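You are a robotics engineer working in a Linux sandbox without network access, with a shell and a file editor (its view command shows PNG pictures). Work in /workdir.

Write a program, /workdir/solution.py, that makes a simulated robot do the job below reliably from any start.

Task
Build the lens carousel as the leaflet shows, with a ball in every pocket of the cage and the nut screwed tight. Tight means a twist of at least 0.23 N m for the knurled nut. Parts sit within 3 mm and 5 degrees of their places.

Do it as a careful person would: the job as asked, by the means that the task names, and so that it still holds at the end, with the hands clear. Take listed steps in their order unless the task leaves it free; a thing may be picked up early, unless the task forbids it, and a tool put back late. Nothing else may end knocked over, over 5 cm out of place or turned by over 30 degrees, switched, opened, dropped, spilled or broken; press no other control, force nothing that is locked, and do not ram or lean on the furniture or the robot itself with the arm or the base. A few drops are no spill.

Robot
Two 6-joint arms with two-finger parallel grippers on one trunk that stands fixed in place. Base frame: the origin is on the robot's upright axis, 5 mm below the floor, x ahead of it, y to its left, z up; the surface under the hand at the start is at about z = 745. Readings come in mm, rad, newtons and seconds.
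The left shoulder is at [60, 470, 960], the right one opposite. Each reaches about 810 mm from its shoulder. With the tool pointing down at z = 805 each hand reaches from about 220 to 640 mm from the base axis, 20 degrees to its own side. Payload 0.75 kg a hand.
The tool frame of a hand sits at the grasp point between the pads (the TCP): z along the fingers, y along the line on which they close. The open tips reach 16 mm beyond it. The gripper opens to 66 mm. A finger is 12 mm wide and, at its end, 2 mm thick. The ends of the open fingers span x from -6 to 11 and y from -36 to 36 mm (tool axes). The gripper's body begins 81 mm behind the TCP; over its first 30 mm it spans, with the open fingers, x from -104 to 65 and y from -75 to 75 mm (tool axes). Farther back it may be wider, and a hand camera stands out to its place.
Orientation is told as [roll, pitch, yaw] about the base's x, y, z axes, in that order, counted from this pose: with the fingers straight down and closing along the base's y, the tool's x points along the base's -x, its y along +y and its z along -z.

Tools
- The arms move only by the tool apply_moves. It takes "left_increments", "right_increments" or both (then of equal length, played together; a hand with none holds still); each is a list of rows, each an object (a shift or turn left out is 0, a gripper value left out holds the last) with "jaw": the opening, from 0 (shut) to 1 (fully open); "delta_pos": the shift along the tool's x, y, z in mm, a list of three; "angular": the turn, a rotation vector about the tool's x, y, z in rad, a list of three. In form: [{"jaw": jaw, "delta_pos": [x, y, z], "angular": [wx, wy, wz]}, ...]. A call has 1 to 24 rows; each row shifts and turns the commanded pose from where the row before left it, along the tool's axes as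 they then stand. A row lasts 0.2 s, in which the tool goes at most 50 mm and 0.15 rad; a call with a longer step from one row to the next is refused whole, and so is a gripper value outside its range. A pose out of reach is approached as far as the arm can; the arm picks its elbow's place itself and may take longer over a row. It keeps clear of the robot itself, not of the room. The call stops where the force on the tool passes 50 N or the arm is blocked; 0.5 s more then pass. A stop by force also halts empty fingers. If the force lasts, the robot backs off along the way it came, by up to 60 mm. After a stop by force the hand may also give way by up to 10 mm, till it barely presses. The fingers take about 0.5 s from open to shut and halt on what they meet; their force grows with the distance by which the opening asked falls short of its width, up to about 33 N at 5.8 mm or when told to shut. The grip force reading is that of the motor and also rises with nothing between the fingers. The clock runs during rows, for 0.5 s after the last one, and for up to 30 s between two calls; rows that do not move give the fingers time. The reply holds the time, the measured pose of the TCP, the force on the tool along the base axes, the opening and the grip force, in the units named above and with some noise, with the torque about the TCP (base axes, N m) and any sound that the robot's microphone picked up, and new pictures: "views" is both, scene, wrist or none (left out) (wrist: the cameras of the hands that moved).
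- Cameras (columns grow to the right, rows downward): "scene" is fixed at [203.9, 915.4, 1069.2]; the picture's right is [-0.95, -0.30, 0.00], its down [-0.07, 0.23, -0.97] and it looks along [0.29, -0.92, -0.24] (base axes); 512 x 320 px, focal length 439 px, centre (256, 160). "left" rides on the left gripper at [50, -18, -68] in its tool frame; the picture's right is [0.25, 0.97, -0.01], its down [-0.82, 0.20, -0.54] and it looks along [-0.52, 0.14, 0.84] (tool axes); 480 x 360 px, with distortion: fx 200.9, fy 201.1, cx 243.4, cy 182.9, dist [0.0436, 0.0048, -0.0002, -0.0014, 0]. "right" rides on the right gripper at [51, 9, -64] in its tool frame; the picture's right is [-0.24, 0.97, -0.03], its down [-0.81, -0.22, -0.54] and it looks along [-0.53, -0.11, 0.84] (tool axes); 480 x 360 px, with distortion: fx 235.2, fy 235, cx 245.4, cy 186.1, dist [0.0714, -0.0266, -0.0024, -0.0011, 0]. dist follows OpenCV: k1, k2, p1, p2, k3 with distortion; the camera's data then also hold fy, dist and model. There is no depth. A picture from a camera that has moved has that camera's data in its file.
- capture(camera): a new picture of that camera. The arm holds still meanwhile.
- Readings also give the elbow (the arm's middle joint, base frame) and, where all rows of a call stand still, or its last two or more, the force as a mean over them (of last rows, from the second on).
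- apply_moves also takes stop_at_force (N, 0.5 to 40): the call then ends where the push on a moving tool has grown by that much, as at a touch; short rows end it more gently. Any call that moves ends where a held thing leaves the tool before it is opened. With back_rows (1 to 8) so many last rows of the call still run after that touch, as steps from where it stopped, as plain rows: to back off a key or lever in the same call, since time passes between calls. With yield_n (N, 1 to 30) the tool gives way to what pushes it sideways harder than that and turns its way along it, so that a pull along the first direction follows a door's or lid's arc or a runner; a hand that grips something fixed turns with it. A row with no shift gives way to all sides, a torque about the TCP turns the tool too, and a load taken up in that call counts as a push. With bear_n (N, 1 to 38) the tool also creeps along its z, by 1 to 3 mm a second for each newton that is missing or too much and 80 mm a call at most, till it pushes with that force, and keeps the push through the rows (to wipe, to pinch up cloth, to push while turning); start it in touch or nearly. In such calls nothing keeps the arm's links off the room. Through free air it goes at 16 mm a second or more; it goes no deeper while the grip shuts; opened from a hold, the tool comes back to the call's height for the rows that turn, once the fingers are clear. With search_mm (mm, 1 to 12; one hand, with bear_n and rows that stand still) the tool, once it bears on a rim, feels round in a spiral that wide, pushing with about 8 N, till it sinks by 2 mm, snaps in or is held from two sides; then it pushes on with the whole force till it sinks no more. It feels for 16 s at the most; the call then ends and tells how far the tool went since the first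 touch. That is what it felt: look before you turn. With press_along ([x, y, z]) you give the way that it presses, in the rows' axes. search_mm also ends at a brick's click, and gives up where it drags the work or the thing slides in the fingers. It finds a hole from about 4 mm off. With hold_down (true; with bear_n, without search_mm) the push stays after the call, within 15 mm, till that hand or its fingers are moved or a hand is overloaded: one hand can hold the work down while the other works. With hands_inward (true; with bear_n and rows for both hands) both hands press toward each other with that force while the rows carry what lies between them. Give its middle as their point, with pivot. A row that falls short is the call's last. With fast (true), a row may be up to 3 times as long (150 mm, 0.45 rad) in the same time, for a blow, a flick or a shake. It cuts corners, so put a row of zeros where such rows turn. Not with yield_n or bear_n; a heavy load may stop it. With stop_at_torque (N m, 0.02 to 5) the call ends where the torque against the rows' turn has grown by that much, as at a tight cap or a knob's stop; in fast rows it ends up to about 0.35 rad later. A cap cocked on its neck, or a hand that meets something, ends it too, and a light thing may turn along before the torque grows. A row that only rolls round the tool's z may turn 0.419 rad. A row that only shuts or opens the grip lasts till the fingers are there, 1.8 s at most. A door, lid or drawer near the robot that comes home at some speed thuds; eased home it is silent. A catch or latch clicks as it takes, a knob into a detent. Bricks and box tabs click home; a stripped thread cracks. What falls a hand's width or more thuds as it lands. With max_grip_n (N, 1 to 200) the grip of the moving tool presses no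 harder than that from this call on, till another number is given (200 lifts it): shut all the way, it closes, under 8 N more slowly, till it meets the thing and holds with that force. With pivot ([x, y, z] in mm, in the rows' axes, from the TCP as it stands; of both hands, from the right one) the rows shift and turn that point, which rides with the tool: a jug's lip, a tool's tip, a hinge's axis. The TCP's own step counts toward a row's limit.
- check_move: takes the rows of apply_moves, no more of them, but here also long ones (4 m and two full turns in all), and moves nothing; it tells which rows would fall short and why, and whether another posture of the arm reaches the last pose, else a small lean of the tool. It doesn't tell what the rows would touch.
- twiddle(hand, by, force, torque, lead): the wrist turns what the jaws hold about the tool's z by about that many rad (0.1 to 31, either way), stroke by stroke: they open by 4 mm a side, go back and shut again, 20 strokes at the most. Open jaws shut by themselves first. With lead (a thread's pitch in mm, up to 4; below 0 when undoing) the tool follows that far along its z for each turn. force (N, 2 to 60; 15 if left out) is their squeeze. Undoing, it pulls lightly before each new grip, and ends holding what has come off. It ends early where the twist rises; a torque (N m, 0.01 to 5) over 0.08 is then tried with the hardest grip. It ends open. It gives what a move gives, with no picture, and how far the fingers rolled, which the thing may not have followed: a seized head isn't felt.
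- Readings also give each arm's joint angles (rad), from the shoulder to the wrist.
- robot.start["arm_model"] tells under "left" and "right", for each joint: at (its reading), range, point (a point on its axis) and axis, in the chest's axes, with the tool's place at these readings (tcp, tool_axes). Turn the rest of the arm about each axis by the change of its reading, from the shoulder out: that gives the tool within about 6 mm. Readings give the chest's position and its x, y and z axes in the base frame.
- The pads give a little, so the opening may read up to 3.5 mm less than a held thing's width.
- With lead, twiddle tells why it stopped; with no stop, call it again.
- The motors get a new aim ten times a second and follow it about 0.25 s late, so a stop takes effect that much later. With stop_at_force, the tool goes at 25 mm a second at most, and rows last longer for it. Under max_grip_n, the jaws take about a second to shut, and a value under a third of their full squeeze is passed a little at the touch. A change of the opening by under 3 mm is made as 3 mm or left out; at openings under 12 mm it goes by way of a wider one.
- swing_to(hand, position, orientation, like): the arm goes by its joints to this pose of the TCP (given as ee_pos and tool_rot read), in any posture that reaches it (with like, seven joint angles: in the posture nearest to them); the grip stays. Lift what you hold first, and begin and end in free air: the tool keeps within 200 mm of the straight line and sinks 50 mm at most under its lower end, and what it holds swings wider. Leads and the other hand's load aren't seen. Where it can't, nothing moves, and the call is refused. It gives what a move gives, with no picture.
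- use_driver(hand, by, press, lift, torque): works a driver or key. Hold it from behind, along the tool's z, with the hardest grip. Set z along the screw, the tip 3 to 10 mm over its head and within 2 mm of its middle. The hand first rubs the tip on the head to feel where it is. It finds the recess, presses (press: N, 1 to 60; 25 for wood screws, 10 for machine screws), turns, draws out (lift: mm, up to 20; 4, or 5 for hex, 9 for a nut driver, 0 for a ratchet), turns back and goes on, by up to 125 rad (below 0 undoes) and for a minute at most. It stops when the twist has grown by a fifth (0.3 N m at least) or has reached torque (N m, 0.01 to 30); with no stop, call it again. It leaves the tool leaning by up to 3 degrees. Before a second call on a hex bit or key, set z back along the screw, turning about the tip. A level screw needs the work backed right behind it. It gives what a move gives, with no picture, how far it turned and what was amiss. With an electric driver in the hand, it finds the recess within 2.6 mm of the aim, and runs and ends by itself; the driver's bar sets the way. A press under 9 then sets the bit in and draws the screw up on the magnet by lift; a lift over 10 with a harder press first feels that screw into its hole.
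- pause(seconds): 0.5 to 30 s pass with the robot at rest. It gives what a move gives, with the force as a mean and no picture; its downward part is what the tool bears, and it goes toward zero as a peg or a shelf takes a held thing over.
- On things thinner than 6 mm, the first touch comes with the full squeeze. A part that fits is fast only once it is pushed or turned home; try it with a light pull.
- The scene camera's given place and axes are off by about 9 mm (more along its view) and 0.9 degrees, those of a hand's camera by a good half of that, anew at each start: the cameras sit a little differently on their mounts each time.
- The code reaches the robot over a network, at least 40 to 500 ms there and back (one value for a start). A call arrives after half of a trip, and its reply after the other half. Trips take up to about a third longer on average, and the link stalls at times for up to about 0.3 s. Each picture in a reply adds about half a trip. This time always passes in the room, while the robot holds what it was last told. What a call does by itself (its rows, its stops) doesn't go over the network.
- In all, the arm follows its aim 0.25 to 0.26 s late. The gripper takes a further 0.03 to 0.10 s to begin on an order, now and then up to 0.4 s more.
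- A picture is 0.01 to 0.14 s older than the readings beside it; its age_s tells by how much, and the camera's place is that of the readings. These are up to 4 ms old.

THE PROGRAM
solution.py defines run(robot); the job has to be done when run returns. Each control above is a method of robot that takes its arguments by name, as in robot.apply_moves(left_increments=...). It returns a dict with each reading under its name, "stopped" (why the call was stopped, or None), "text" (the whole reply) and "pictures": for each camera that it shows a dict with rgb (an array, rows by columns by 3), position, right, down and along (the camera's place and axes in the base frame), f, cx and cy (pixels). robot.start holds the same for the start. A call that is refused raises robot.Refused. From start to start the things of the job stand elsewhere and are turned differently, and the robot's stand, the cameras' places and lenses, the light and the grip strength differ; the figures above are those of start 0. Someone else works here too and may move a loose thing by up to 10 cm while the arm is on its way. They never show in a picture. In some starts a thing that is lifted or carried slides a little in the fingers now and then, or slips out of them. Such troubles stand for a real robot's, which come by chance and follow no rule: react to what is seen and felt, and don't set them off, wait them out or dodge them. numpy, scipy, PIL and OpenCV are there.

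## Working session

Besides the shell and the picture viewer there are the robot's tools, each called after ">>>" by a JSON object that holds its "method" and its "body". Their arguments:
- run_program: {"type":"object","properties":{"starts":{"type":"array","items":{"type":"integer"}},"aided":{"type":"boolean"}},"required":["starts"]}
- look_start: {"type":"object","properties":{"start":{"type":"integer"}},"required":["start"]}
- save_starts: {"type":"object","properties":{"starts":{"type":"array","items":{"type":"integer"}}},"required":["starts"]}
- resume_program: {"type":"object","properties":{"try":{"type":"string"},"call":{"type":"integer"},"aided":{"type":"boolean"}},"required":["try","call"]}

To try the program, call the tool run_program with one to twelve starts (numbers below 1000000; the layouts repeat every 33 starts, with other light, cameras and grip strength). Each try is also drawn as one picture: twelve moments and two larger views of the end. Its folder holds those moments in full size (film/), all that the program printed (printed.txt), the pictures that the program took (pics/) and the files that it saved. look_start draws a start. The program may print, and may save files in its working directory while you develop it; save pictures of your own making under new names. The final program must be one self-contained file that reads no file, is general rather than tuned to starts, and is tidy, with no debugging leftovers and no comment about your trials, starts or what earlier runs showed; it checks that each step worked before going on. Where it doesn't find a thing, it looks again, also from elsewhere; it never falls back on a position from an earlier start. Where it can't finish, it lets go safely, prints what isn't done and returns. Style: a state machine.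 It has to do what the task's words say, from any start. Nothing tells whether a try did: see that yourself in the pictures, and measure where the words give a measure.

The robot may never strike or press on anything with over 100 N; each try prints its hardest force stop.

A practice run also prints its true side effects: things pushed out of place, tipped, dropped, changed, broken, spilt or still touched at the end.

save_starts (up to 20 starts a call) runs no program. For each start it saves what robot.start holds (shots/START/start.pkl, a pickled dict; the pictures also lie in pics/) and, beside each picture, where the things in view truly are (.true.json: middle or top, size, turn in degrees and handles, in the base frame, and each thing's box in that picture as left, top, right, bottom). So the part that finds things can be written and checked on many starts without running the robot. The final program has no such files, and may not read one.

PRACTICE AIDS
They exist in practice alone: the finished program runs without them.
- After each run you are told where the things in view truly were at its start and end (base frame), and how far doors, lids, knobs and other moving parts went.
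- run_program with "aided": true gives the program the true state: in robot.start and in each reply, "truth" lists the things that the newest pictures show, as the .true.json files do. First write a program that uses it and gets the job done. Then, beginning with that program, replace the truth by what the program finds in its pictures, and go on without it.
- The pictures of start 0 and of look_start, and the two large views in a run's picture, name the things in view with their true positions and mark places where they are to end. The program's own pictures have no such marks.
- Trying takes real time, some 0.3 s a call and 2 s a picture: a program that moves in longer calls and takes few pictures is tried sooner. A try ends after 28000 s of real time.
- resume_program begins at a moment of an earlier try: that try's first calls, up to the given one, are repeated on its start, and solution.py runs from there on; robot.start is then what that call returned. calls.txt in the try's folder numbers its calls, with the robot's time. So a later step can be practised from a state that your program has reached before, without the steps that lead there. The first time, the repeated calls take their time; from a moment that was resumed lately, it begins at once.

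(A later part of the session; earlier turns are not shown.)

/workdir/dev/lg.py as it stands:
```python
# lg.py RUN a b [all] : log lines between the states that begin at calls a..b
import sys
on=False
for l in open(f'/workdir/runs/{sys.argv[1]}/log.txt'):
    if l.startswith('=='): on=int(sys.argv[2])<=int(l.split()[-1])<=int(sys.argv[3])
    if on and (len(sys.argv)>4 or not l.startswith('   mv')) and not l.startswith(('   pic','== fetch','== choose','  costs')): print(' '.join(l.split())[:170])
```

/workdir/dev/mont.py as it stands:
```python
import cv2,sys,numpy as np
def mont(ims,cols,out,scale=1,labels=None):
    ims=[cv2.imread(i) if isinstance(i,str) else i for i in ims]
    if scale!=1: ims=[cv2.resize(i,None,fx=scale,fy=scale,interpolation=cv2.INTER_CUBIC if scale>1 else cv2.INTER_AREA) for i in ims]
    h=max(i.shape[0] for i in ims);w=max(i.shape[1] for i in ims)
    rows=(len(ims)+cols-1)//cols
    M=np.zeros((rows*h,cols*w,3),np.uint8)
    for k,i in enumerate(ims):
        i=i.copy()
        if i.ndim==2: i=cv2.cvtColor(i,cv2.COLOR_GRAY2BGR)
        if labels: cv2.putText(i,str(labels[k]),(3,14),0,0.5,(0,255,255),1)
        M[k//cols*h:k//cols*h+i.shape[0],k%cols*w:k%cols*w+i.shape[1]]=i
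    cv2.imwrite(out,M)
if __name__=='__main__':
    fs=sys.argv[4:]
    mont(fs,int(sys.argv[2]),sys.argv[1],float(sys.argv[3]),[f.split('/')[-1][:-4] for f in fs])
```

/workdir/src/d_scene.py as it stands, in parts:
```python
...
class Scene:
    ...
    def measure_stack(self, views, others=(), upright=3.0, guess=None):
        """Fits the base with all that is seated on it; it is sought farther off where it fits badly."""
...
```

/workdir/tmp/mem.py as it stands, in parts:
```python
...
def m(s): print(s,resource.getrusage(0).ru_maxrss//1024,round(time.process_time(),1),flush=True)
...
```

```bash
cd /workdir && cat src/e_hand.py
```

```text
# ---------------------------------------------------------------- hands

@dataclass(frozen=True)
class Grip:
    """How a part is held, at nominal size."""
    width: float  # of what is between the pads
    height: float  # of the fingertips' lowest corner over the part's foot
    room: float  # how much wider the jaws open to take it
    aside: float = 0.0  # how far from its axis it is taken


GRIPS = {BASE: Grip(8, 34, 22), RACE: Grip(22.5, 1, 18, 44.7), BUSH: Grip(16, 22, 16), CAGE: Grip(28, 5.5, 16),
         BALL: Grip(16, 4.2, 9), DISC: Grip(28, 3.5, 16), PLATTER: Grip(45, 13.5, 16), WASHER: Grip(28, -2.5, 13),
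         NUT: Grip(32, 4, 12)}
HEAVY = (RACE, DISC, PLATTER)
LEANS = 0.08 * np.r_[0:11, -2, -4]


def hold_pose(part, heading, lean, side=1):
    """The hand's pose when it holds the part."""
    grip = GRIPS[part.kind]
    slant = turn(np.cross(UP, part.axes[:, 2]))
    offset = part.size * np.array([0, side * grip.aside, grip.height]) + [7 * np.sin(lean), 0, 5.6 * abs(np.sin(lean))]
    return part.foot + slant @ turn(heading * UP) @ offset, slant @ attitude(heading, lean)


def jaw_opening(part):
    return GRIPS[part.kind].width * part.size + GRIPS[part.kind].room


class Hand:
    """An arm with its camera and its load, moving among the things of the scene."""

    def __init__(self, robot, side):
        self.arm = Arm(robot, side)
        self.camera = Camera(self.arm)
        self.scene = None
        self.load = None  # the part that is held, placed in the fingertips' frame
        self.source = None  # that part as it lay, and the hand's axes when it took it
        self.lifting_reach = 535.0  # of the wrist; beyond it the shoulder may be too weak for a wide part

    def carried(self, pose=None):
        tip, axes = pose or self.arm.pose()
        return replace(self.load, foot=tip + axes @ self.load.foot, axes=axes @ self.load.axes)

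    def note_load(self, part):
        tip, axes = self.arm.pose()
        self.load = replace(part, foot=(part.foot - tip) @ axes, axes=axes.T @ part.axes)

    def clearance(self, obstacles, pose, opening, loaded=True):
        """How far the fingers, the gripper's body, the camera and the load stay from the obstacles."""
        tip, axes = pose
        points = (obstacles - tip) @ axes
        x, y, depth = points[:, 0], abs(points[:, 1]), -points[:, 2]
        fingers = [-depth, depth - 95, x - np.minimum(5.6 + 0.3 * depth, 24), -x - np.minimum(4 + 0.5 * depth, 35),
                   y - opening / 2 - np.minimum(2.2 + 0.45 * depth, 27.5), opening / 2 + 0.09 * depth - y]
        body = [92 - depth, abs(x) - 38, y - 75]
        handle = [112 - depth, x, -135 - x, y - 45]
        gaps = [np.max(box, 0).min() for box in (fingers, body, handle)]
        gaps.append(np.linalg.norm(points - (self.camera.place - TIP), axis=1).min() - 16)
        gaps.append((tip + axes @ (self.camera.place - TIP))[2] - self.scene.table - 25)
        if self.load and loaded:
            gaps.append(self.carried(pose).distance(obstacles).min())
        return min(gaps)

    def stance(self, part, leans, sides=(1,), lift=30.0, stack=True, drawbacks=None):
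        """The best way for this hand to hold a part where it is: cost, heading, lean and side."""
        obstacles = self.scene.obstacles(part, stack)
        obstacles = obstacles[np.argsort(flat(obstacles - part.foot) - obstacles[:, 2])[:1200]]
        outward = bearing(part.foot - self.arm.shoulder)
        best = np.inf, outward, leans[0], sides[0]
        for lean, side, swing in lattice(leans, sides, sorted(np.linspace(-1.6, 1.6, 17), key=abs)):
            cost = lean ** 2 + 0.02 * swing ** 2
            if cost >= best[0]:
                continue
            tip, axes = pose = hold_pose(part, outward + swing, lean, side)
            if self.arm.reaches(tip + lift * UP, axes) and self.arm.reaches(tip, axes):
                cost += 0.02 * max(0, 6 - self.clearance(obstacles, pose, jaw_opening(part), False)) ** 2
                if part.kind in HEAVY:
                    cost += 0.0004 * max(0, flat(self.arm.wrist(*pose)) - self.lifting_reach) ** 2
                best = min(best, (cost + (drawbacks(pose) if drawbacks else 0), outward + swing, lean, side))
        return best

    def travel(self, tip, axes, step=45.0):
        """Up, over and down, at the lowest height at which hand and load clear everything."""
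        arm, obstacles = self.arm, self.scene.obstacles()
        start, start_axes = arm.pose()
        floor = self.scene.table + (42 if BUSH in self.scene.stack else 68)
        floor += start[2] - self.carried().foot[2] if self.load else 0
        for height in np.arange(max(min(start[2], tip[2]), floor), self.scene.table + 330, 12):
            first, last = (arm.within_reach(at_height(point, max(height, point[2])), turned)
                           for point, turned in ((start, start_axes), (tip, axes)))
            path = arm.path(arm.solve(*first), last, 18)
            if path and all(self.clearance(obstacles, arm.pose(q), arm.opening) > 13 for q in path):
                break
        else:
            raise Trouble(f"the {arm.side} hand finds no clear way")
        if first[0][2] > start[2] + 3:
            arm.move(*first, step=min(step, 18) if self.load else step)
        arm.move(*last, step=step)
        if last[0][2] > tip[2] + 3:
            arm.move(*arm.within_reach(tip, axes), step=25)

    def park(self):
        """Out of the other hand's way, facing the base."""
        tip = np.array([280, 500 * self.arm.sign, self.scene.table + 230])
        axes = attitude(bearing(self.scene.base.foot - tip))
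        if np.linalg.norm(self.arm.tip - tip) > 40 or np.linalg.norm(self.arm.pose()[1] - axes) > 0.5:
            self.travel(tip, axes)
            self.arm.set_jaw(FULL_OPENING)

    def study(self, point, distance, swing=0.0):
        """Two close views of a place, from as steeply above as the arm allows."""
        arm, obstacles, views = self.arm, self.scene.obstacles(), []
        heading = bearing(point - arm.shoulder) + swing
        axes = attitude(heading, np.arcsin(np.clip((flat(point - arm.shoulder) - WRIST_REACH - 40) / 300, 0, 0.7)))
        side = np.sign((arm.tip - point) @ axes[:, 1] + 1e-6)
        if arm.tip[2] < self.scene.table + 95 and self.clearance(obstacles, arm.pose(), FULL_OPENING) < 8:
            self.rise(100)
        arm.set_jaw(FULL_OPENING)
        for aside in (30 * side, -30 * side):
            tip = point + axes @ ([0.45 * distance, aside, -distance] - (self.camera.place - TIP) * [1, 0, 1])
            while self.clearance(obstacles, arm.within_reach(tip, axes), arm.opening) < 14:
                tip += 4 * (UP - direction(heading))
            self.travel(*arm.within_reach(tip, axes))
            views.append(self.camera.look())
        return views

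    def study_stack(self):
        return self.study(self.scene.base.world(30 * UP), 165)

    def rise(self, height):
        """Straight up to this height over the table."""
        tip, axes = self.arm.tip, self.arm.goal[1]
        if tip[2] < self.scene.table + height:
            self.arm.move(*self.arm.within_reach(at_height(tip, self.scene.table + height), axes), step=15)

    def drawbacks(self, part, views, swing):
        """A cost for poses: what shows under the fingertips, and after a failed try, keeping to the old heading."""
        top = TopView(views, part.foot - 80, part.foot + 80, 0.8)
        edges = np.hypot(*top.plane(part.foot[2] + 5)[1]) * (part.kind.radius < 50)
        reach = jaw_opening(part) / 2 + np.arange(-1, 6.0)
        soles = lattice(np.arange(-7, 9.0), np.r_[-reach, reach], [0])
        favoured = direction(bearing(part.foot - self.arm.shoulder) + 2 * swing)
        return lambda pose: (0.5 * sample(edges, top.pixels(pose[0] + soles @ pose[1].T)).mean()
                             + abs(swing) * (favoured @ pose[1][:, 1]) ** 2)

    def close_on(self, part, tip, axes):
        """Lowers the open fingers round a part and shuts them."""
        arm = self.arm
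        above = np.clip(part.foot[2] + part.size * part.kind.height - hold_pose(part, 0, 0)[0][2], 0, 25) + 5
        arm.set_jaw(jaw_opening(part))
        self.travel(tip + (above + 12) * UP, axes)
        arm.settle(tip + above * UP)
        if arm.descend(tip) > 4.5:
            raise Trouble(f"the fingers do not get down beside the {part.kind.name}")
        arm.set_jaw(0)
        log('  grip', part.kind.name, arm.opening - GRIPS[part.kind].width * part.size, 'e', arm.tip - tip)  #D

    def holds(self, part):
        return -5.5 < self.arm.opening - GRIPS[part.kind].width * part.size < 2

    def check_grip(self, part):
        if not self.holds(part):
            raise Trouble(f"the {part.kind.name} is not in the fingers")

    def pick(self, part, tip, axes):
        self.close_on(part, tip, axes)
        self.check_grip(part)
        self.note_load(part)
        self.load.foot[1] = (part.foot - tip) @ axes[:, 1]  # the jaws have centred it
        self.source = part, axes
        self.scene.loose.remove(part)
        self.arm.move(*self.arm.within_reach(tip + 30 * UP, axes), step=10)
        self.check_load()

    def check_load(self):
        """Measures how the load sits in the fingers; returns the view."""
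        self.check_grip(self.load)
        view, guess = self.camera.look(), self.carried()

        def near(start):
            return fit(start, [view], shift=2, rise=1.5, tilt=0.05 * (guess.kind is not BALL),
                       reaches=(12, 8, 5, 3, 2, 1.5) if guess.kind.radius > 50 else (6, 4, 2, 1.5))

        part = near(guess)
        if part.score < 0.35 and guess.kind is not BALL:
            slides = lattice(np.arange(-7, 7.1, 0.7), [0], np.arange(-3, 6.1, 1.5)) @ self.arm.pose()[1].T
            part = max(part, near(snap(guess, [view], slides)), key=lambda part: part.score)
        log('  load', part.kind.name, (part.foot - guess.foot) @ self.arm.pose()[1], 'at', (part.foot - self.arm.tip) @ self.arm.pose()[1], 'tilt', np.degrees(part.tilt), 'score', part.score, part.foot, truth(part.kind.name)[:1])  #D
        if part.score > 0.25:
            self.note_load(part)
        return view

    def pose_for(self, foot, axes=None):
        """The pose that brings the load's foot to a place; a tilted load is set upright."""
        if axes is None:
            axes = self.arm.goal[1]
        elif self.load.kind is not BALL:
            axes = turn(np.cross(axes @ self.load.axes[:, 2], UP)) @ axes
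        return foot - axes @ self.load.foot, axes

    def let_go(self, wider=7.0):
        """Opens the jaws a little and draws the hand up."""
        self.load = None
        self.arm.set_jaw(self.arm.opening + wider + 2)
        self.rise(100)

    def put_back(self):
        """Sets the load down where it was taken."""
        arm, (part, axes) = self.arm, self.source
        if flat(self.carried().foot - part.foot) > 40:
            self.travel(*self.pose_for(part.foot + 30 * UP, axes), step=20)
            arm.settle(self.pose_for(part.foot + 10 * UP)[0])
        arm.move(*self.pose_for(part.foot, axes), step=6, learn=0, press=2)
        self.scene.loose.append(self.carried())
        self.let_go()

    def feel_past(self, gate, spacing, steps=24):
        """Lowers the load past a rim; if it lands on it, slides it round in a spiral till it sinks."""
        turns = np.sqrt(np.arange(steps))
        press = flat(gate - self.arm.shoulder) / 55
        self.arm.move(*self.pose_for(gate - 6 * UP), step=5, learn=0)
        for count, offset in enumerate(0.55 * spacing * turns[:, None] * direction(3.6 * turns)):
            self.check_grip(self.load)
            if self.carried().foot[2] < gate[2] - 3:
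                log('  past', self.load.kind.name, count, (self.carried().foot - gate) @ turn(bearing(-self.arm.goal[1][:, 0]) * UP), truth(self.load.kind.name), truth('base'))  #D
                return True
            self.arm.move(*self.pose_for(gate + offset), step=6, learn=SIDEWAYS_ONLY / 2, press=press)
        return False

    def lower(self, height):
        """Lowers the load along the spindle; False if it is held up on the way."""
        while True:
            foot = self.carried().foot
            level = max(height, foot[2] - 14)
            self.arm.move(*self.pose_for(at_height(foot, level)), step=7, learn=SIDEWAYS_ONLY)
            if self.carried().foot[2] > level + 4.5:
                return False
            if level == height:
                return True
```

```bash
cd /workdir && cat src/f_job.py; cat dev/build.py
```

```text
# ---------------------------------------------------------------- the job

# Where the left hand takes its survey pictures: x, y, z, heading and lean. The right one mirrors them.
SURVEY = np.array([(270, 130, 980, -0.3, 0.0), (350, 30, 950, -0.8, 0.1), (440, 140, 930, -0.4, 0.1),
                   (260, 240, 920, -0.5, 0.0), (400, 280, 990, 0.3, 0.0), (470, 330, 925, -0.5, 0.15),
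                   (270, 380, 950, 0.1, 0.0), (450, 480, 930, 0.4, 0.0), (300, 520, 960, -0.3, 0.0)])
SPINDLE_TOP, BUSH_TOP, BOSS_TOP = BASE.height, SEATS[BUSH] + BUSH.height, SEATS[BUSH]
# The rims that each part has to pass on its way down, and the height at which it is let go.
GATES = {RACE: ([BOSS_TOP], None), BUSH: ([SPINDLE_TOP], 25), CAGE: ([SPINDLE_TOP, BUSH_TOP], 24.5),
         DISC: ([SPINDLE_TOP, BUSH_TOP], 39), PLATTER: ([SPINDLE_TOP, BUSH_TOP], 41),
         WASHER: ([SPINDLE_TOP], 72), NUT: ([SPINDLE_TOP], None)}
PITCH = 1.25
SNUG, TIGHT = 0.1, 0.23  # N m
MOST_TROUBLES, MOST_SURVEYS, MOST_SLIDES, MOST_NUDGES, MOST_STEPS = 25, 5, 4, 4, 400


class Assembly:
    """The state machine: each state does one step and returns the state that follows."""

    def __init__(self, robot):
        self.robot = robot
        self.hands = [Hand(robot, "right"), Hand(robot, "left")]
        self.hand, self.scene = self.hands[0], None
        self.part = self.plan = None  # the part in work and how it is held
        self.hint = None  # where the part that is wanted next was last known to be
        self.searched, self.taken = [], []  # the spots where it has been sought, and the parts as they were picked up
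        self.doubt = None  # a pocket that has to be felt
        self.surveys = self.slides = self.nudges = self.troubles = 0
        self.last_trouble = None
        self.snug = self.tight = False

    def run(self):
        state, steps = self.survey, 0
        while state and self.troubles < MOST_TROUBLES and steps < MOST_STEPS:
            log('==', state.__name__, self.hand.arm.side, self.scene and self.scene.missing[:1] and self.scene.missing[0].name, self.hand.arm.reply['time'], len(_CALLS))  #D
            state, steps = self.attempt(state), steps + 1
        if self.scene:
            self.attempt(self.recover)
            for hand in self.hands:
                self.attempt(hand.park)
        self.report()

    def attempt(self, state):
        try:
            return state()
        except (Trouble, self.robot.Refused) as trouble:
            log('!! TROUBLE', trouble)  #D
            self.troubles, self.last_trouble = self.troubles + 1, trouble
            if not self.scene:
                return self.survey
            return self.release if state == self.recover else self.recover

    def report(self):
        undone = [f"the {kind.name} is not in place" for kind in (self.scene.missing if self.scene else SEATS)]
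        undone += ["the nut is not tight"] * (not self.tight)
        print("Not done: " + "; ".join(undone) if undone else "The carousel is built and the nut is tight.")
        if undone and self.last_trouble:
            print(f"The last trouble was: {self.last_trouble}")

    @property
    def other(self):
        return self.hands[self.hand is self.hands[0]]

    @property
    def nearest(self):
        """The hand that stands nearest to the base."""
        return min(self.hands, key=lambda hand: flat(self.scene.base.foot - hand.arm.shoulder))

    def use(self, hand):
        self.hands[hand is self.hands[0]].park()
        self.hand = hand

    def survey(self):
        """Looks over the whole table with both hands, each time from a little elsewhere."""
        shifted = SURVEY + np.random.default_rng(self.surveys).uniform(-1, 1, SURVEY.shape) * [20, 25, 10, 0.2, 0]
        self.surveys += 1
        if self.surveys > MOST_SURVEYS:
            return None
        views = []
        if not self.scene:
            self.hands[1].arm.move(SURVEY[-1, :3], attitude(0.0))
        for hand in self.hands:
            if self.scene:
                self.use(hand)
            hand.arm.set_jaw(FULL_OPENING)
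            for x, y, z, heading, lean in shifted[::-hand.arm.sign]:
                go = hand.travel if self.scene else hand.arm.move
                go(np.array([x, y * hand.arm.sign, z]), attitude(heading * hand.arm.sign, lean))
                views.append(hand.camera.look())
            if self.surveys == 1:
                hand.camera.fit_mount(views[-len(SURVEY):])
        for view in views:
            view.update()
        if not self.scene:
            spots = calibrate([hand.arm for hand in self.hands], views)
            self.scene = self.hands[0].scene = self.hands[1].scene = Scene(TopView(views, *TABLE_AREA, 1.6), spots)
            log('  base', self.scene.base.foot, self.scene.size * 170, truth('base'))  #D
        elif not self.scene.find_stack(TopView(views, *TABLE_AREA, 1.6)):
            return self.survey
        self.scene.find_loose(self.scene.top)
        self.search_from(self.hint)
        self.use(self.nearest)
        return self.inspect

    def awkwardness(self, spots, allowance=0.0):
        """How much the hands would have to lean to work at these spots; the nut needs one upright."""
        excess = np.array([flat(spots - hand.arm.shoulder - hand.arm.error[6:]) for hand in self.hands])
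        excess -= WRIST_REACH + allowance
        return (np.clip(excess / 216 - 0.25, 0, None) ** 2).sum(0) + 0.02 * np.clip(excess.min(0) + 40, 0, None)

    def fetch_base(self):
        """Slides the base over bare table if it stands too far from the hands."""
        scene, base = self.scene, self.scene.base
        shifts = lattice(*[np.arange(-160, 161, 5.0)] * 2, [0])
        room = sample(scene.room, scene.top.pixels(base.foot + np.linspace(0, 1, 20)[:, None, None] * shifts))
        shifts = shifts[room.min(0) >= min(BASE.radius * scene.size + 9, room[0, 0] - 1)]
        costs = self.awkwardness(base.foot + shifts) + 0.0003 * flat(shifts)
        if costs.min() > self.awkwardness(base.foot, 12) - 0.04 or self.slides == MOST_SLIDES:
            return self.choose if scene.missing else self.screw
        if self.hand is not self.nearest:
            self.use(self.nearest)
            return self.inspect
        self.slides += 1
        hand, arm, shift = self.hand, self.hand.arm, shifts[costs.argmin()]
        log('  shift', shift, [flat(base.foot + shift - h.arm.shoulder).round() for h in self.hands])  #D
        handle = [part for part in scene.built() if part.kind in (BASE, BUSH, DISC, PLATTER)][-1]
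        tip, axes = hold_pose(handle, *hand.stance(handle, LEANS, lift=70, stack=False)[1:])
        hand.close_on(handle, tip, axes)
        hand.check_grip(handle)
        arm.move(*arm.within_reach(tip + shift, axes), step=10, learn=0, slack=60)
        if flat(arm.tip - arm.goal[0]) > 12:
            arm.move(at_height(1.7 * arm.goal[0] - 0.7 * arm.tip, tip[2]), step=10, learn=0, slack=60)
            arm.relax()
        scene.base = base.moved(at_height(arm.tip - tip, 0))
        hand.let_go(14)
        return self.inspect

    def inspect(self):
        """Looks closely at the carousel: where it stands and whether the next part is seated on it."""
        scene, before, views = self.scene, self.scene.base.foot, self.hand.study_stack()
        if NUT in scene.stack:
            scene.stack.remove(NUT)
        kind = scene.missing[0]
        expected = kind is not BALL and all(part.kind is not kind for part in scene.loose)
        if not scene.locate_stack(views, [scene.seat(kind)] * expected):
            return self.survey
        if flat(scene.base.foot - before) > 25:
            return self.inspect
        if kind is BALL:
            self.doubt = scene.doubtful_pocket(views)
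            if self.doubt:
                return self.feel_pocket
        else:
            self.part = scene.seated(kind, views)
        if scene.filled.all() if kind is BALL else self.part:
            scene.stack.append(kind)
            scene.loose = [part for part in scene.loose if part.kind is not kind]
            self.search_from(None)
            if kind is CAGE:
                scene.read_cage(views)
        elif expected and self.hand is not self.nearest:
            self.use(self.nearest)
            return self.inspect
        elif expected:
            stuck = [confirm(scene.seat(kind, height), views, scene.built(), 9, 9) for height in GATES[kind][0]]
            self.part = max(stuck, key=lambda part: part.score)
            log('  stuck?', self.part.foot - scene.base.foot, self.part.score)  #D
            if plausible(self.part) and kind is RACE and self.nudges < MOST_NUDGES:
                return self.nudge
            if plausible(self.part):
                scene.loose.append(self.part)
        return self.fetch_base

    def feel_pocket(self):
        """Shuts the fingers over a pocket to learn whether it holds a ball."""
        hand, (index, seen) = self.hand, self.doubt
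        ball = self.scene.ball_seats()[index].moved(3.5 * UP)
        hand.close_on(ball, *hold_pose(ball, *hand.stance(ball.moved(6 * UP), LEANS)[1:]))
        self.scene.note_pocket(index, seen, hand.arm.opening > 5)
        hand.let_go(8)
        return self.inspect

    def nudge(self):
        """Pushes a race that hangs on the boss toward the middle, so that it drops."""
        scene, hand = self.scene, self.hand
        self.nudges += 1
        outward = direction(bearing(self.part.foot - scene.base.foot))
        rim = scene.base.foot + scene.size * (RACE.radius * outward + 13.3 * UP)
        ends = [Part(BALL, rim + way * outward, 1.0) for way in (flat(self.part.foot - scene.base.foot) + 12, -5)]
        plan = hand.stance(max(ends, key=lambda end: flat(end.foot - hand.arm.shoulder)), LEANS, stack=False)[1:]
        (start, axes), (finish, _) = (hold_pose(end, *plan) for end in ends)
        hand.arm.set_jaw(0)
        hand.travel(start + 20 * UP, axes)
        hand.arm.descend(start)
        hand.arm.move(finish, step=4, learn=0)
        hand.arm.move(start, step=10, learn=0)
        hand.rise(100)
        return self.inspect

    def route(self, hand, part, drawbacks=None):
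        """How a hand best takes a part so that it can also set it down: cost, heading, lean and side."""
        scene = self.scene
        if part.kind is BALL:
            take = hand.stance(part, LEANS, drawbacks=drawbacks)
            return (take[0] + self.best_pocket(hand)[0], *take[1:])
        best = np.inf, 0, 0, 1
        for lean, side in lattice(LEANS, (1, -1) if part.kind is RACE else (1,)):
            if 2 * lean ** 2 < best[0]:
                take = hand.stance(part, [lean], [side], drawbacks=drawbacks)
                give = hand.stance(scene.seat(part.kind), [lean], [side], 110 - SEATS[part.kind], stack=False)
                best = min(best, (take[0] + give[0], *take[1:]))
        return best

    def best_pocket(self, hand):
        """The empty pocket that is farthest from the hand: cost, heading, lean and side, and the seat."""
        seats = [seat for seat, filled in zip(self.scene.ball_seats(), self.scene.filled) if not filled]
        seat = max(seats, key=lambda seat: flat(seat.foot - hand.arm.shoulder))
        return (*hand.stance(seat.moved(9 * UP), LEANS), seat)

    def choose(self):
        """Picks the next part and the hand for it."""
        kind = self.scene.missing[0]
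        leads = [part for part in self.scene.loose if part.kind is kind]
        if not leads:
            return self.search
        self.part = min(leads, key=self.scene.tries)
        costs = [self.route(hand, self.part)[0] - 0.03 * (hand is self.hand) for hand in self.hands]
        log('  costs', costs)  #D
        if min(costs) == np.inf or self.scene.tries(self.part) >= MOST_TRIES:
            self.scene.loose.remove(self.part)
            self.scene.tried.append(self.part)
            return self.choose
        if self.hands[np.argmin(costs)] is not self.hand:
            self.use(self.hands[np.argmin(costs)])
            return self.sight_base
        return self.take

    def sight_base(self):
        """Measures the base anew with the hand that is to set the part on it."""
        before = self.scene.base.foot
        found = self.scene.locate_stack(self.hand.study_stack())
        return self.take if found and flat(self.scene.base.foot - before) < 12 else self.inspect

    def search(self):
        """Looks closely for the next part at the likeliest spot that has not been searched yet."""
        scene, kind = self.scene, self.scene.missing[0]
        company = [part.foot for part in scene.loose + self.taken if (part.kind in (BALL, PLATTER)) == (kind is BALL)]
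        hint = np.mean(company or [scene.base.foot], 0) if self.hint is None else self.hint
        spots = at_height(hint, scene.table + 9) + lattice(np.arange(-550, 551, 110), np.arange(-1120, 1121, 140), [0])
        for spot in sorted(spots, key=lambda spot: flat(spot - hint)):
            spans = [flat(spot - hand.arm.shoulder) - 100 * (hand is self.hand) for hand in self.hands]
            if (scene.on_table(spot) > 0 and min(spans) < 700 and flat(spot - hint) < 150 + 200 * self.surveys
                    and all(flat(spot - other) > 50 for other in self.searched)):
                self.searched.append(spot)
                self.use(self.hands[np.argmin(spans)])
                scene.loose += scene.find_near(kind, self.hand.study(spot, 175), spot)
                log('  search', spot, [(p.foot.round().tolist(), round(p.score, 2)) for p in scene.loose if p.kind is kind], truth('l ball' if kind is BALL else kind.name)[-3:])  #D
                return self.choose
        return self.survey

    def search_from(self, hint):
        """Has the next search begin anew, at a given place or among the other parts."""
        self.hint, self.searched = hint, []

    def take(self):
        """Looks closely at the next part and picks it up."""
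        scene, hand, lead = self.scene, self.hand, self.part
        swing = (0.0, 0.5, -0.5)[scene.tries(lead)]
        scene.tried.append(lead)
        views = hand.study(lead.world(lead.kind.height / 2 * UP), 115 + 0.6 * lead.kind.radius, swing)
        part = confirm(lead, views, scene.near(lead), 7.5, 6)
        log('  close', part.kind.name, part.foot, 'd', part.foot - lead.foot, np.degrees(part.tilt), part.score, 'lead', lead.score, sorted(truth('l ball' if part.kind is BALL else part.kind.name), key=lambda t: flat(t[:3] - part.foot))[:1])  #D
        scene.loose.remove(lead)
        if not plausible(part) or scene.pocketed(part):
            if plausible(lead, 1.5 if lead.kind is BALL else 1.1) and not self.searched:
                self.search_from(lead.foot)
            return self.choose
        scene.loose.insert(0, part)
        cost, *self.plan = self.route(hand, part, hand.drawbacks(part, views, swing))
        log('  plan', cost, np.array(self.plan) * 100)  #D
        if cost == np.inf:
            raise Trouble(f"the {part.kind.name} is out of reach")
        self.search_from(part.foot)
        hand.pick(part, *hold_pose(part, *self.plan))
        self.taken.append(part)
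        return self.drop_in if part.kind is BALL else self.thread_on

    def bring(self, foot, axes, step):
        """Carries the load to a place over the base; returns the view there, or None if the base has moved away."""
        scene, hand, before = self.scene, self.hand, self.scene.base.foot
        hand.travel(*hand.pose_for(foot, axes), step=step)
        view = hand.check_load()
        if hand.load.kind in (CAGE, DISC, PLATTER):
            # These hide the base from their own hand; the other one sees it, if less exactly.
            scene.locate_stack([self.other.camera.look()], [hand.carried()], upright=0.5, beyond=12)
        elif not scene.locate_stack([view], [hand.carried()], upright=0.5):
            raise Trouble("the base is not to be seen")
        return view if flat(scene.base.foot - before) < 12 else None

    def drop_in(self):
        """Sets the ball into an empty pocket."""
        scene, hand = self.scene, self.hand
        _, heading, lean, _, seat = self.best_pocket(hand)
        view = self.bring(seat.foot + 32 * UP, attitude(heading, lean), 16)
        if not view:
            return self.drop_in
        scene.read_cage([view], [hand.carried()])
        index = np.argmin([flat(other.foot - seat.foot) + 999 * filled
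                           for other, filled in zip(scene.ball_seats(), scene.filled)])
        tip = hand.pose_for(scene.ball_seats()[index].foot)[0]
        tip[2] = scene.table + scene.size * (SEATS[CAGE] + CAGE.tubes[0][3]) + 2 + 5.6 * abs(np.sin(lean))
        hand.arm.settle(tip + 8 * UP)
        if hand.arm.descend(tip) > 5:
            raise Trouble("the ball does not go into its pocket")
        hand.check_grip(hand.load)
        hand.let_go(5)
        scene.note_pocket(index, 1.0, True)
        self.search_from(None)
        return self.inspect

    def thread_on(self):
        """Brings the part over the spindle and feels it down to its seat."""
        scene, hand, kind = self.scene, self.hand, self.hand.load.kind
        (_, lean, side), (gates, release) = self.plan, GATES[kind]
        for _ in range(3):
            heading = hand.stance(scene.seat(kind), [lean], [side], 110 - SEATS[kind], stack=False)[1]
            if self.bring(scene.seat(kind, SPINDLE_TOP + 20).foot, attitude(heading, lean), 25):
                hand.arm.move(*hand.pose_for(scene.seat(kind, SPINDLE_TOP + 12).foot, attitude(heading, lean)))
                if all(self.pass_gate(scene.seat(kind, height).foot) for height in gates):
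                    break
        else:
            raise Trouble(f"the {kind.name} does not go on")
        if release:
            done = hand.lower(scene.seat(kind, release).foot[2])
            log('  lowered', done, hand.carried().foot - scene.seat(kind).foot)  #D
        self.search_from(scene.base.foot)
        if kind is RACE:
            hand.load = None
            hand.arm.set_jaw(hand.arm.opening + 5)
            hand.arm.move(hand.arm.tip + 2 * UP, learn=0)
        hand.let_go(12 if kind is RACE else 7)
        return self.inspect

    def pass_gate(self, gate):
        """Gets the load's bore over a rim of the carousel."""
        hand, arm, kind = self.hand, self.hand.arm, self.hand.load.kind
        if kind is NUT:
            # It sinks so little that the spindle's height has to be known by touch.
            beside = gate + 7 * arm.goal[1][:, 1]
            arm.settle(hand.pose_for(beside + 5 * UP)[0])
            arm.move(*hand.pose_for(beside), step=5, learn=0, press=8)
            log('  touch', hand.carried().foot - gate)  #D
            gate = at_height(gate, hand.carried().foot[2])
            arm.move(*hand.pose_for(at_height(beside, gate[2] + 8)), learn=0)
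        arm.settle(hand.pose_for(gate + 5 * UP)[0], 1.0, 2.5)
        if kind is RACE:
            # The inner finger lands on the boss, so the race can only be rubbed into its lead-in.
            hand.feel_past(gate, 1.5, 4)
            arm.move(*hand.pose_for(gate), learn=0, press=flat(gate - arm.shoulder) / 55)
            return True
        return hand.feel_past(gate, 1.5 if kind.radius < 50 else 2.2)

    def reach_nut(self):
        """Lowers the upright hand round the nut on the spindle."""
        hand, arm = self.hand, self.hand.arm
        tip, axes = hold_pose(self.part, bearing(self.part.foot - arm.shoulder), 0)
        arm.set_jaw(jaw_opening(self.part))
        hand.travel(tip + 25 * UP, axes)
        arm.settle(tip + 16 * UP, 2.5, 4)
        arm.move(tip, step=10, learn=SIDEWAYS_ONLY)

    def grip_nut(self):
        """Takes the nut anew with the wrist rolled back, ready for a stroke."""
        arm = self.hand.arm
        if arm.bend.any():
            arm.relax()
        arm.set_jaw(jaw_opening(self.part))
        arm.roll_back()
        tip, axes = hold_pose(self.part, bearing(-arm.pose()[1][:, 0]), 0)
        arm.goal = tip + TIP[0] * axes[:, 0], axes
        arm.settle(arm.goal[0], 1.2, 2.0)
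        arm.set_jaw(0)
        self.hand.check_grip(self.part)

    def stroke(self):
        """Turns the nut by nearly a full turn; True if it gets snug on the way."""
        arm = self.hand.arm
        self.grip_nut()
        arm.move(arm.tip, learn=0, press=3)
        try:
            arm.roll(5.7, 0.24, stop_at_torque=2 * SNUG)
            snug = arm.reading("ft_torque")[2] > SNUG and arm.feel("ft_torque", 3) > SNUG
        except Trouble:
            snug = True
        log('  roll', arm.q[5], arm.reading("ft_torque")[2], arm.tip, arm.reading("force"))  #D
        tip, axes = arm.pose()
        height = max(self.part.foot[2] - 0.9 * PITCH, self.scene.seat(NUT).foot[2])
        self.part = replace(self.part, foot=at_height(tip - TIP[0] * axes[:, 0], height))
        return snug

    def screw(self):
        """Runs the nut down, stroke by stroke, until it is snug."""
        if self.hand is not self.nearest:
            self.use(self.nearest)
            return self.inspect
        self.reach_nut()
        if self.snug and self.part.foot[2] < self.scene.seat(NUT).foot[2] + 5:
            return self.tighten
        self.snug = any(self.stroke() for _ in range(12))
        self.hand.let_go(10)
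        return self.inspect

    def tighten(self):
        """Turns the nut tight while pressing on it, so that the base does not turn along."""
        arm, self.snug = self.hand.arm, False
        for push, margin in ((18, 0.12), (26, 0.05)):
            self.grip_nut()
            rest, tip = arm.feel("force", 3), arm.tip
            for press in range(8, 70, 6):
                arm.move(tip, learn=0, press=press)
                if arm.feel("force", 1) - rest > push:
                    break
            for _ in range(25):
                arm.roll(0.025)
                twist = arm.feel("ft_torque", 1)
                log('  tighten', arm.q[5] * 100, twist, arm.tip, arm.reading('force'))  #D
                if twist > TIGHT + margin and arm.feel("ft_torque", 5) > TIGHT + margin:
                    self.tight = True
                    return None
        raise Trouble("the nut does not get tight")

    def recover(self):
        """Frees the hand: what it still holds goes back to where it lay."""
        hand = self.hand
        if not hand.load or not hand.holds(hand.load):
            return self.release()
        if hand.load.kind in HEAVY:
            hand.lifting_reach -= 25
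        hand.put_back()
        return self.inspect

    def release(self):
        """Lets go where the hand is and draws it clear."""
        hand = self.hand
        if hand.load:
            self.search_from(hand.carried().foot)
        if hand.arm.bend.any():
            hand.arm.relax()
        hand.let_go(10)
        return self.inspect


def run(robot):
    Assembly(robot).run()
# usage: build.py [final] [parts...]  -> solution.py (debug lines end in '#D'); also writes dev/sol.py for offline use
import sys,glob
a=sys.argv[1:];final='final' in a;a=[x for x in a if x!='final']
src='\n\n'.join(open(f).read() for f in (a or sorted(glob.glob('/workdir/src/[a-m]_*.py'))))
if final: out=''.join(l for l in src.splitlines(True) if not l.rstrip().endswith('#D'))
else: out=src+open('/workdir/dev/head.py').read()
open('/workdir/solution.py','w').write(out);print(len(out.splitlines()),'lines')
```

```bash
cd /workdir && cat tmp/mem.py; cat dev/off.py; sed -n 300,332p src/c_parts.py; cat dev/sum.py; python dev/sum.py 023
```

```text
exec(open('dev/off.py').read());QUIET[0]=True
import resource
def m(s): print(s,resource.getrusage(0).ru_maxrss//1024,round(time.process_time(),1),flush=True)
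m('start');arms,cams,V,T=load(sys.argv[1],22);V=[v for v in V if 0<v.call<=38];m('load')
spots=calib(arms,cams,V);m('calib');s=Scene(TopView(V,*TABLE_AREA,1.6),spots);m('scene');s.find_loose(s.top);m('loose')
# offline harness: exec the sources, rebuild views from a log.pkl
import glob,pickle,types,sys,time
import numpy as np
sys.path.insert(0,'/workdir/dev')
from mont import mont
np.set_printoptions(precision=1,suppress=True,linewidth=220)
QUIET=[False]
def log(*a):
    if not QUIET[0]: print(*[round(float(x),2) if isinstance(x,(float,np.floating)) else x for x in a])
def truth(n): return ''
for _f in sorted(glob.glob('/workdir/src/[a-m]_*.py')): exec(compile(open(_f).read(),_f,'exec'))
def load(path,upto=None):
    L=pickle.load(open(f'/workdir/runs/{path}/log.pkl','rb'));rb=types.SimpleNamespace(start=L[0][2])
    arms=[Arm(rb,'right'),Arm(rb,'left')];cams={a.side:Camera(a) for a in arms};V=[];T={}
    for i,(n,k,o) in enumerate(L):
        if 'left_ee_pos' in o: last=o
        for h,p in (o.get('pictures') or {}).items():
            if h in cams:
                cams[h].arm.read(last);v=View(cams[h],p);v.call=i;v.truth=o.get('truth') or [];V.append(v)
                if len(V)<=22:
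                  for t in v.truth:
                    nm=t['name'].split()[-1];c=np.r_[t['centre'][:2],t['foot_top_z'][0] if nm!='ball' and t['tilt']<2 else t['centre'][2]-t['size'][2]/2,t['tilt'],t['yaw'],t['size'][0]]
                    if all(flat(c-d)>5 for d in T.setdefault(nm,[])): T[nm].append(c)
        if upto and len(V)>=upto: break
    return arms,cams,V,T
def calib(arms,cams,V):
    for c in cams.values(): c.fit_mount([v for v in V if v.camera is c])
    for v in V: v.update()
    return calibrate(arms,V)
def unview(d):
    v=View.__new__(View);v.camera=Camera.__new__(Camera);vars(v.camera).update(d["cam"]);v.camera.acuity=d["cam"].get("acuity",0.3*(d["cam"].get("sharpness",.58)/.58)**1.5*(v.camera.focus[0]/220)**2.3);vars(v).update(d);v.colour=cv2.GaussianBlur(d["rgb"].astype(np.float32),(0,0),0.7)+25;return v
def unpart(t): return Part({k.name:k for k in GRIPS}[t[0]],*t[1:])
def studies(run,states=None):
    K={k.name:k for k in GRIPS}
    for d in pickle.load(open(f'/workdir/tmp/st_{run}.pkl','rb')):
        if states and d['state'] not in states: continue
        s=Scene.__new__(Scene);vars(s).update(d['scene']);s.base=unpart(s.base);s.stack=[K[n] for n in s.stack];s.loose=[unpart(p) for p in s.loose];s.tried=[]
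        V=[unview(v) for v in d['views']]
        for v in V: v.clear=v.camera.clear_pixels(v.opening)
        T={}
        for v in V:
            for t in v.truth:
                nm=t['name'].split()[-1];c=np.r_[t['centre'][:2],t['foot_top_z'][0] if nm!='ball' and t['tilt']<2 else t['centre'][2]-t['size'][2]/2,t['tilt'],t['yaw'],t['size'][0]]
                if all(flat(c-e)>5 for e in T.setdefault(nm,[])): T[nm].append(c)
        yield types.SimpleNamespace(state=d['state'],point=d['point'],views=V,scene=s,T=T,run=run)
                sight = view.eye - grid
                steep = (sight[..., 2] / np.linalg.norm(sight, axis=2)) ** 8 * (200 / sight[..., 2]) ** 2
                maps = cv2.resize(np.dstack([view.pixels(grid), steep]).astype(np.float32), None, fx=8, fy=8)
                soft = np.clip(2 * cv2.blur(view.clear.astype(np.float32), (31, 31), borderType=cv2.BORDER_CONSTANT) - 1, 0, 1)
                values = sample(np.dstack([view.colour / view.level, soft * view.clear]), maps[..., :2])
                weight = values[..., 3:] * maps[..., 2:]
                total, cover = total + weight * values[..., :3], cover + weight
            tones = np.log(total / cover) @ TONES.T
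            seen = cv2.erode((cover[..., 0] > 0.003).astype(np.uint8), np.ones((3, 3)))
            gx, gy = (cv2.Sobel(tones, -1, *order, scale=0.25) for order in ((0, 1), (1, 0)))
            xx, yy, xy = (gx * gx).sum(2), (gy * gy).sum(2), (gx * gy).sum(2)
            self.planes[z] = tones, np.array([xx - yy, 2 * xy]) * (seen / (xx + yy + 0.005)), seen
        return self.planes[z]

    def ring(self, radius):
        """A ring's weights, and the directions that edges along it have."""
        steps = self.cell * np.arange(-int(radius / self.cell) - 2, int(radius / self.cell) + 3)
        offsets = steps[:, None] + 1j * steps
        weights = np.exp(-((abs(offsets) - radius) / self.cell) ** 2)
        doubled = 2 * np.angle(offsets)
        return weights / weights.sum(), np.array([np.cos(doubled), np.sin(doubled)])

    def response(self, kind, z, size):
        """How much each spot looks like the part, standing at height z."""
        shape = 0
        for radius, height in kind.rims[:2]:
            weights, directions = self.ring(radius * size)
            for channel, along in zip(self.plane(z + height * size)[1], directions):
                shape = shape + cv2.filter2D(channel, -1, weights * along) / 2
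        radius, height, colour = kind.colours[-1]
        tones, _, seen = self.plane(z + height * size)
        return shape * (0.2 + cv2.filter2D(likeness(tones, colour) * seen, -1, self.ring(radius * size)[0]))

# compact story of a run: sum.py 022 [starts]
import sys,glob,re
for f in sorted(glob.glob(f'/workdir/runs/{sys.argv[1]}_start*/log.txt')):
    st=f.split('start')[1][:-8]
    if sys.argv[2:] and st not in sys.argv[2:]: continue
    o=[];part=None;tw=[];sh=[]
    for l in open(f):
        w=l.split()
        if l.startswith('=='):
            if w[3]!=part: part=w[3];o.append(f' |{part[:4]}@{w[5]} ')
            o.append(dict(survey='SURVEY',take='t',thread_on='o',drop_in='d',nudge='NUDGE',feel_pocket='FEEL',screw='w',tighten='T').get(w[1],''));c=w[5]
        elif l.startswith('!!'): o.append(f'<{c}:{l[11:].strip()[:70]}>')
        elif l.startswith('  search'): o.append('s')
        elif l.startswith('  shift'): o.append('B')
        elif l.startswith('  roll'): o.append('r')
        elif l.startswith('  past') and int(w[2])>0: o.append(f'p{w[2]}')
        elif l.startswith('  tighten'): tw.append(w[2])
        elif l.startswith('   extra'): o.append('{'+l[10:70].strip()+'}')
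    print(st,re.sub(r'([srt])\1{3,}',lambda m:f'{m[1]}x{len(m[0])} ',''.join(o)),' '.join(tw[-6:]))
49  |None@1 SURVEY |race@39 Bto<76:stopped in row 3 (right hand): the held thing left the tool; the comma>sto |bush@131 to |cage@161 to |ball@198 tdtdtdtdtdtdtdtdtssststd |disc@477 to |plat@517 to |wash@557 to |nut@590 to |[]@626 wwrx7 wT 0.41 0.37 0.39 0.43 0.42 0.45
52  |None@1 SURVEY |race@39 to |bush@76 to |cage@113 to |ball@151 tdtdtdtdtdtdtdtdtd |disc@406 to |plat@439 to |wash@472 top1 |nut@507 to |[]@541 wwrx8 wT 0.42 0.44 0.43 0.44 0.45 0.44
53  |None@1 SURVEY |race@39 Bto |bush@97 top1 |cage@130 to |ball@165 tdtdtdtdtdtdtdtdtd |disc@405 top1 |plat@443 to |wash@478 top1 |nut@510 to |[]@538 wwrx8 wT 0.37 0.45 0.4 0.42 0.39 0.45
54  |None@1 SURVEY |race@39 Bt<64:stopped in row 3 (right hand): the held thing left the tool; the comma>sto |bush@129 top1 |cage@163 top1 |ball@200 tdtdtdtdtdtdtdtdststd |disc@451 to<468:stopped in row 3 (right hand): the held thing left the tool; the comma>stop1 |plat@519 to |wash@553 top3 |nut@588 to |[]@625 wwrx6 wT 0.37 0.42 0.4 0.4 0.4 0.47
55  |None@1 SURVEY |race@39 Btop2 |bush@95 to |cage@124 to |ball@162 tdFEELtdtdtdtdtdtdtdtd |disc@421 to |plat@455 to |wash@492 to |nut@526 top2 |[]@559 wwrx7 wT 0.26 0.31 0.3 0.35 0.27 0.41
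56  |None@1 SURVEY |race@39 Bt<64:the race is not in the fingers>to |bush@123 top1 |cage@152 to |ball@188 tdtdtdtdstdstdssstdtdstsx7 td |disc@494 to |plat@525 to 
57  |None@1 SURVEY |race@39 Bto |bush@99 to |cage@132 to |ball@166 tdtdtdtdtdtdtdtdssstd |disc@422 to |plat@456 to |wash@491 to |nut@521 sstop2 |[]@559 wwrx8 wT 0.31 0.42 0.44 0.38 0.34 0.5
58  |None@1 SURVEY |race@39 Bto |bush@102 to |cage@133 top1 |ball@170 tdtdtdtdtdtdttdtdststd |disc@444 top1 |plat@482 to |wash@521 to |nut@553 top1 |[]@586 wwrx7 BwT 0.36 0.39 0.4 0.46 0.39 0.52
59  |None@1 SURVEY |race@39 Bto |bush@99 to |cage@129 to |ball@163 tdtdtdtdtdtdtdtdtd |disc@420 to |plat@457 to |wash@500 to |nut@533 top2 |[]@564 wwrx8 wT 0.16 0.31 0.48
60  |None@1 SURVEY |race@39 Bto |bush@100 top1 |cage@131 to |ball@168 tdtdtdtdtdtdttdsstdsstst<404:the ball is not in the fingers>td |disc@447 to |plat@485 to |wash@525 top1 |nut@557 top1 |[]@592 wwrx7 wT 0.39 0.47 0.42 0.41 0.46 0.46
61  |None@1 SURVEY |race@39 B<43:the fingers do not get down beside the base>BBto |bush@124 to |cage@153 t<153:stopped in row 4 (right hand): the held thing left the tool; the comma>sto |ball@213 tdtdtdtdtdtdtdtdsstd |disc@458 top1 |plat@493 to<504:stopped in row 4 (left hand): the held thing left the tool; the comman>sto |wash@547 to |nut@577 to |[]@606 wwrx8 wT 0.07 0.26 0.3 0.37 0.39 0.42
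62  |None@1 SURVEY |race@39 to |bush@84 top1 |cage@116 to |ball@155 tdtdtdtdtdtdtdtdtd |disc@405 to |plat@441 to |wash@476 to |nut@506 top1 |[]@538 wwrx8 wT 0.31 0.35 0.41 0.43 0.35 0.47
```

```bash
cd /workdir && export OMP_NUM_THREADS=1 && cat >> tmp/mem.py <<'E'
s.measure_stack(V[-1:],guess=s.base.foot+[60,0,0]);m('wide')
print(len(s.top.planes),[ (a.dtype,a.shape) for a in list(s.top.planes.values())[0]])
E
python tmp/mem.py 023_start52; ls -la runs/023_start52/log.pkl; python dev/lg.py 023_start49 39 131 | cut -c1-200; python dev/lg.py 023_start56 39 123 | cut -c1-200;
```

```text
start 80 0.4
load 216 0.7
calib 216 3.6
scene 327 12.7
loose 362 24.6
wide 442 24.8
20 [(dtype('float32'), (400, 856, 3)), (dtype('float32'), (2, 400, 856)), (dtype('uint8'), (400, 856))]
-rw-r--r-- 1 agent agent 71045320 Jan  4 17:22 runs/023_start52/log.pkl
== inspect left race 61.7 39
stack [526.3 21.6 749.4] moved [ 0.2 -0.3 -0.7] 0.76 [(522, 19, 741, 0, -83)]
seat? race [ 1.3 -0.8 -2.7] 0.31 0.3 0.0 [(527, -189, 758, 0, -84)]
shift [-110. 25. 0.] [628.0, 554.0]
grip base -0.4 e [-0.2 -0. -2. ]
== inspect left race 110.3 54
stack [416.5 48.2 748.1] moved [ 3.1 -2.3 -1.3] 0.74 [(412, 46, 741, 0, -95)]
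seat? race [ 1.3 -0.7 -3.7] 0.47 0.29 0.0 [(527, -189, 758, 0, -84)]
== sight_base right race 89.3 60
stack [416.5 50.1 750.2] moved [-0. 1.9 2.1] 0.78 [(412, 46, 741, 0, -95)]
== take right race 127.2 64
close race [ 531.3 -185.2 767.1] d [0.2 0.5 1.1] 1.57 0.84 lead 0.82 [(527, -189, 758, 0, -84)]
plan 0.33 [ 54.3 40. 100. ]
grip race -1.06 e [ 0.9 0.9 -0.3]
load race [1.5 0.3 1.5] at [ 6.7 -42.8 2.5] tilt 2.33 score 0.63 [ 528. -185.3 790.3] [(523, -191, 785, 3, -87)]
== thread_on right race 142.8 76
stop right stopped in row 3 (right hand): the held thing left the tool; the commanded pose is now the measured one
!! TROUBLE stopped in row 3 (right hand): the held thing left the tool; the commanded pose is now the measured one
== recover right race 145.5 78
== inspect right race 147.6 80
stack [416.4 49.9 750.4] moved [-0. -0.2 0.3] 0.79 [(412, 46, 741, 0, -95)]
seat? race [ 1.3 1.2 -3.6] 0.4 0.15 0.17 [(529, -186, 758, 0, -88)]
== inspect left race 120.2 86
stack [416.4 48.1 748.2] moved [-0. -1.8 -2.2] 0.69 [(412, 46, 741, 0, -95)]
seat? race [ 0.7 -0.2 -2.6] 0.38 0.36 0.0 [(529, -186, 758, 0, -88)]
stuck? [ 1.3 -0.8 10.8] 0.0
== search left race 164.8 90
search [ 515.5 -127. 757.2] [([533.0, -182.0, 767.0], 0.84)] [(529, -186, 758, 0, -88)]
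== take right race 175.0 95
close race [ 533.6 -181.9 767.4] d [ 0.1 -0.4 0.6] 1.18 0.86 lead 0.84 [(529, -186, 758, 0, -88)]
plan 0.34 [154.6 32. 100. ]
grip race -1.06 e [-0.2 0.4 -0.6]
load race [0.3 0.1 0.7] at [ 3.5 -42.9 1.9] tilt 0.54 score 0.7 [ 528.3 -183.1 789.8] [(524, -188, 780, 1, -90)]
== thread_on right race 191.7 108
load race [ 0. -0. 0.1] at [ 3.5 -42.9 2. ] tilt 1.14 score 0.73 [416.2 45.4 848.9] [(413, 41, 840, 1, -89)]
stack [416.5 51.5 748.3] moved [0.1 3.4 0.1] 0.78 [(412, 46, 741, 0, -95)]
== inspect right race 214.1 126
stack [420.2 51.4 750.5] moved [ 3.6 -0.1 2.2] 0.77 [(416, 47, 741, 0, -94)]
seat? race [-0.7 -1.1 2.8] 0.22 0.77 1.0 [(416, 47, 758, 0, -89)]
== take right bush 220.5 131
close bush [ 374.1 -315.8 756.8] d [ 1.3 1.1 -1. ] 0.0 0.77 lead 0.73 [(368, -320, 750, 0, 112)]
plan 0.31 [ 5.6 32. 100. ]
grip bush -1.8 e [-0.9 -0.5 -1.2]
load bush [-0.4 -0.3 0.5] at [ 7.7 -0.3 20.7] tilt 0.67 score 0.73 [ 376. -317. 788.8] [(369, -321, 782, 0, 113)]
== inspect left race 57.6 39
stack [519. 95.9 745.9] moved [ 0.7 -0.1 -0.2] 0.81 [(526, 97, 749, 0, -84)]
seat? race [ 1.2 -0.9 -3.5] 0.43 0.24 0.0 [(511, -74, 765, 0, -72)]
shift [-95. -10. 0.] [664.0, 529.0]
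grip base -0.76 e [ 0.1 -0.1 -0.3]
== inspect left race 102.9 54
stack [423.8 87.1 746.9] moved [-0.4 0.4 1. ] 0.86 [(431, 88, 749, 0, -84)]
seat? race [ 0.8 -0.6 -2.8] 0.62 0.28 0.0 [(511, -74, 765, 0, -72)]
== sight_base right race 85.1 60
stack [424.3 88.8 747. ] moved [0.5 1.7 0.1] 0.76 [(431, 88, 749, 0, -84)]
== take right race 119.0 64
close race [504.5 -72.5 762.5] d [ 0.9 0.9 -0.1] 0.88 0.79 lead 0.77 [(511, -74, 765, 0, -72)]
plan 0.69 [ 92.9 56. -100. ]
grip race -21.83 e [ 1.8 -3.1 6.8]
!! TROUBLE the race is not in the fingers
== recover right race 135.6 80
== inspect right race 138.2 82
stack [424.3 88.9 747. ] moved [ 0. 0.1 -0. ] 0.77 [(431, 88, 749, 0, -84)]
seat? race [ 1.2 1. -2.5] 0.95 0.26 0.0 [(511, -74, 765, 0, -72)]
== take right race 144.5 87
close race [504.8 -72.4 762.6] d [0.4 0.1 0.1] 1.14 0.8 lead 0.79 [(511, -74, 765, 0, -72)]
plan 0.71 [172.9 56. 100. ]
grip race -0.13 e [-1.9 -0.1 -0.9]
load race [ 0.4 -0.2 0.3] at [ 5.2 -43.6 0.5] tilt 0.27 score 0.65 [504.4 -73.1 788.5] [(512, -74, 792, 0, -72)]
== thread_on right race 162.2 102
load race [ 0.1 -0. -0.2] at [ 5.3 -43.6 0.4] tilt 0.59 score 0.67 [422.9 89.7 849.7] [(430, 89, 851, 1, -91)]
stack [423.9 89.1 747. ] moved [-0.5 0.2 -0. ] 0.81 [(431, 88, 749, 0, -84)]
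== inspect right race 179.7 118
stack [425.2 89.5 746.7] moved [ 1.3 0.4 -0.3] 0.73 [(432, 88, 749, 0, -84)]
seat? race [-1. 0.8 -0. ] 1.19 0.78 1.0 [(431, 88, 765, 0, -92)]
== take right bush 185.2 123
close bush [ 338.1 -283.3 755. ] d [-0.3 0.8 -2. ] 0.0 0.76 lead 0.75 [(344, -285, 758, 0, -13)]
plan 0.67 [119.1 48. 100. ]
grip bush -1.02 e [2.2 0.5 0.3]
load bush [-0.5 0.1 0. ] at [14.8 0.1 19.4] tilt 2.66 score 0.72 [ 338.2 -282.2 787.5] [(345, -284, 790, 0, -12)]
```

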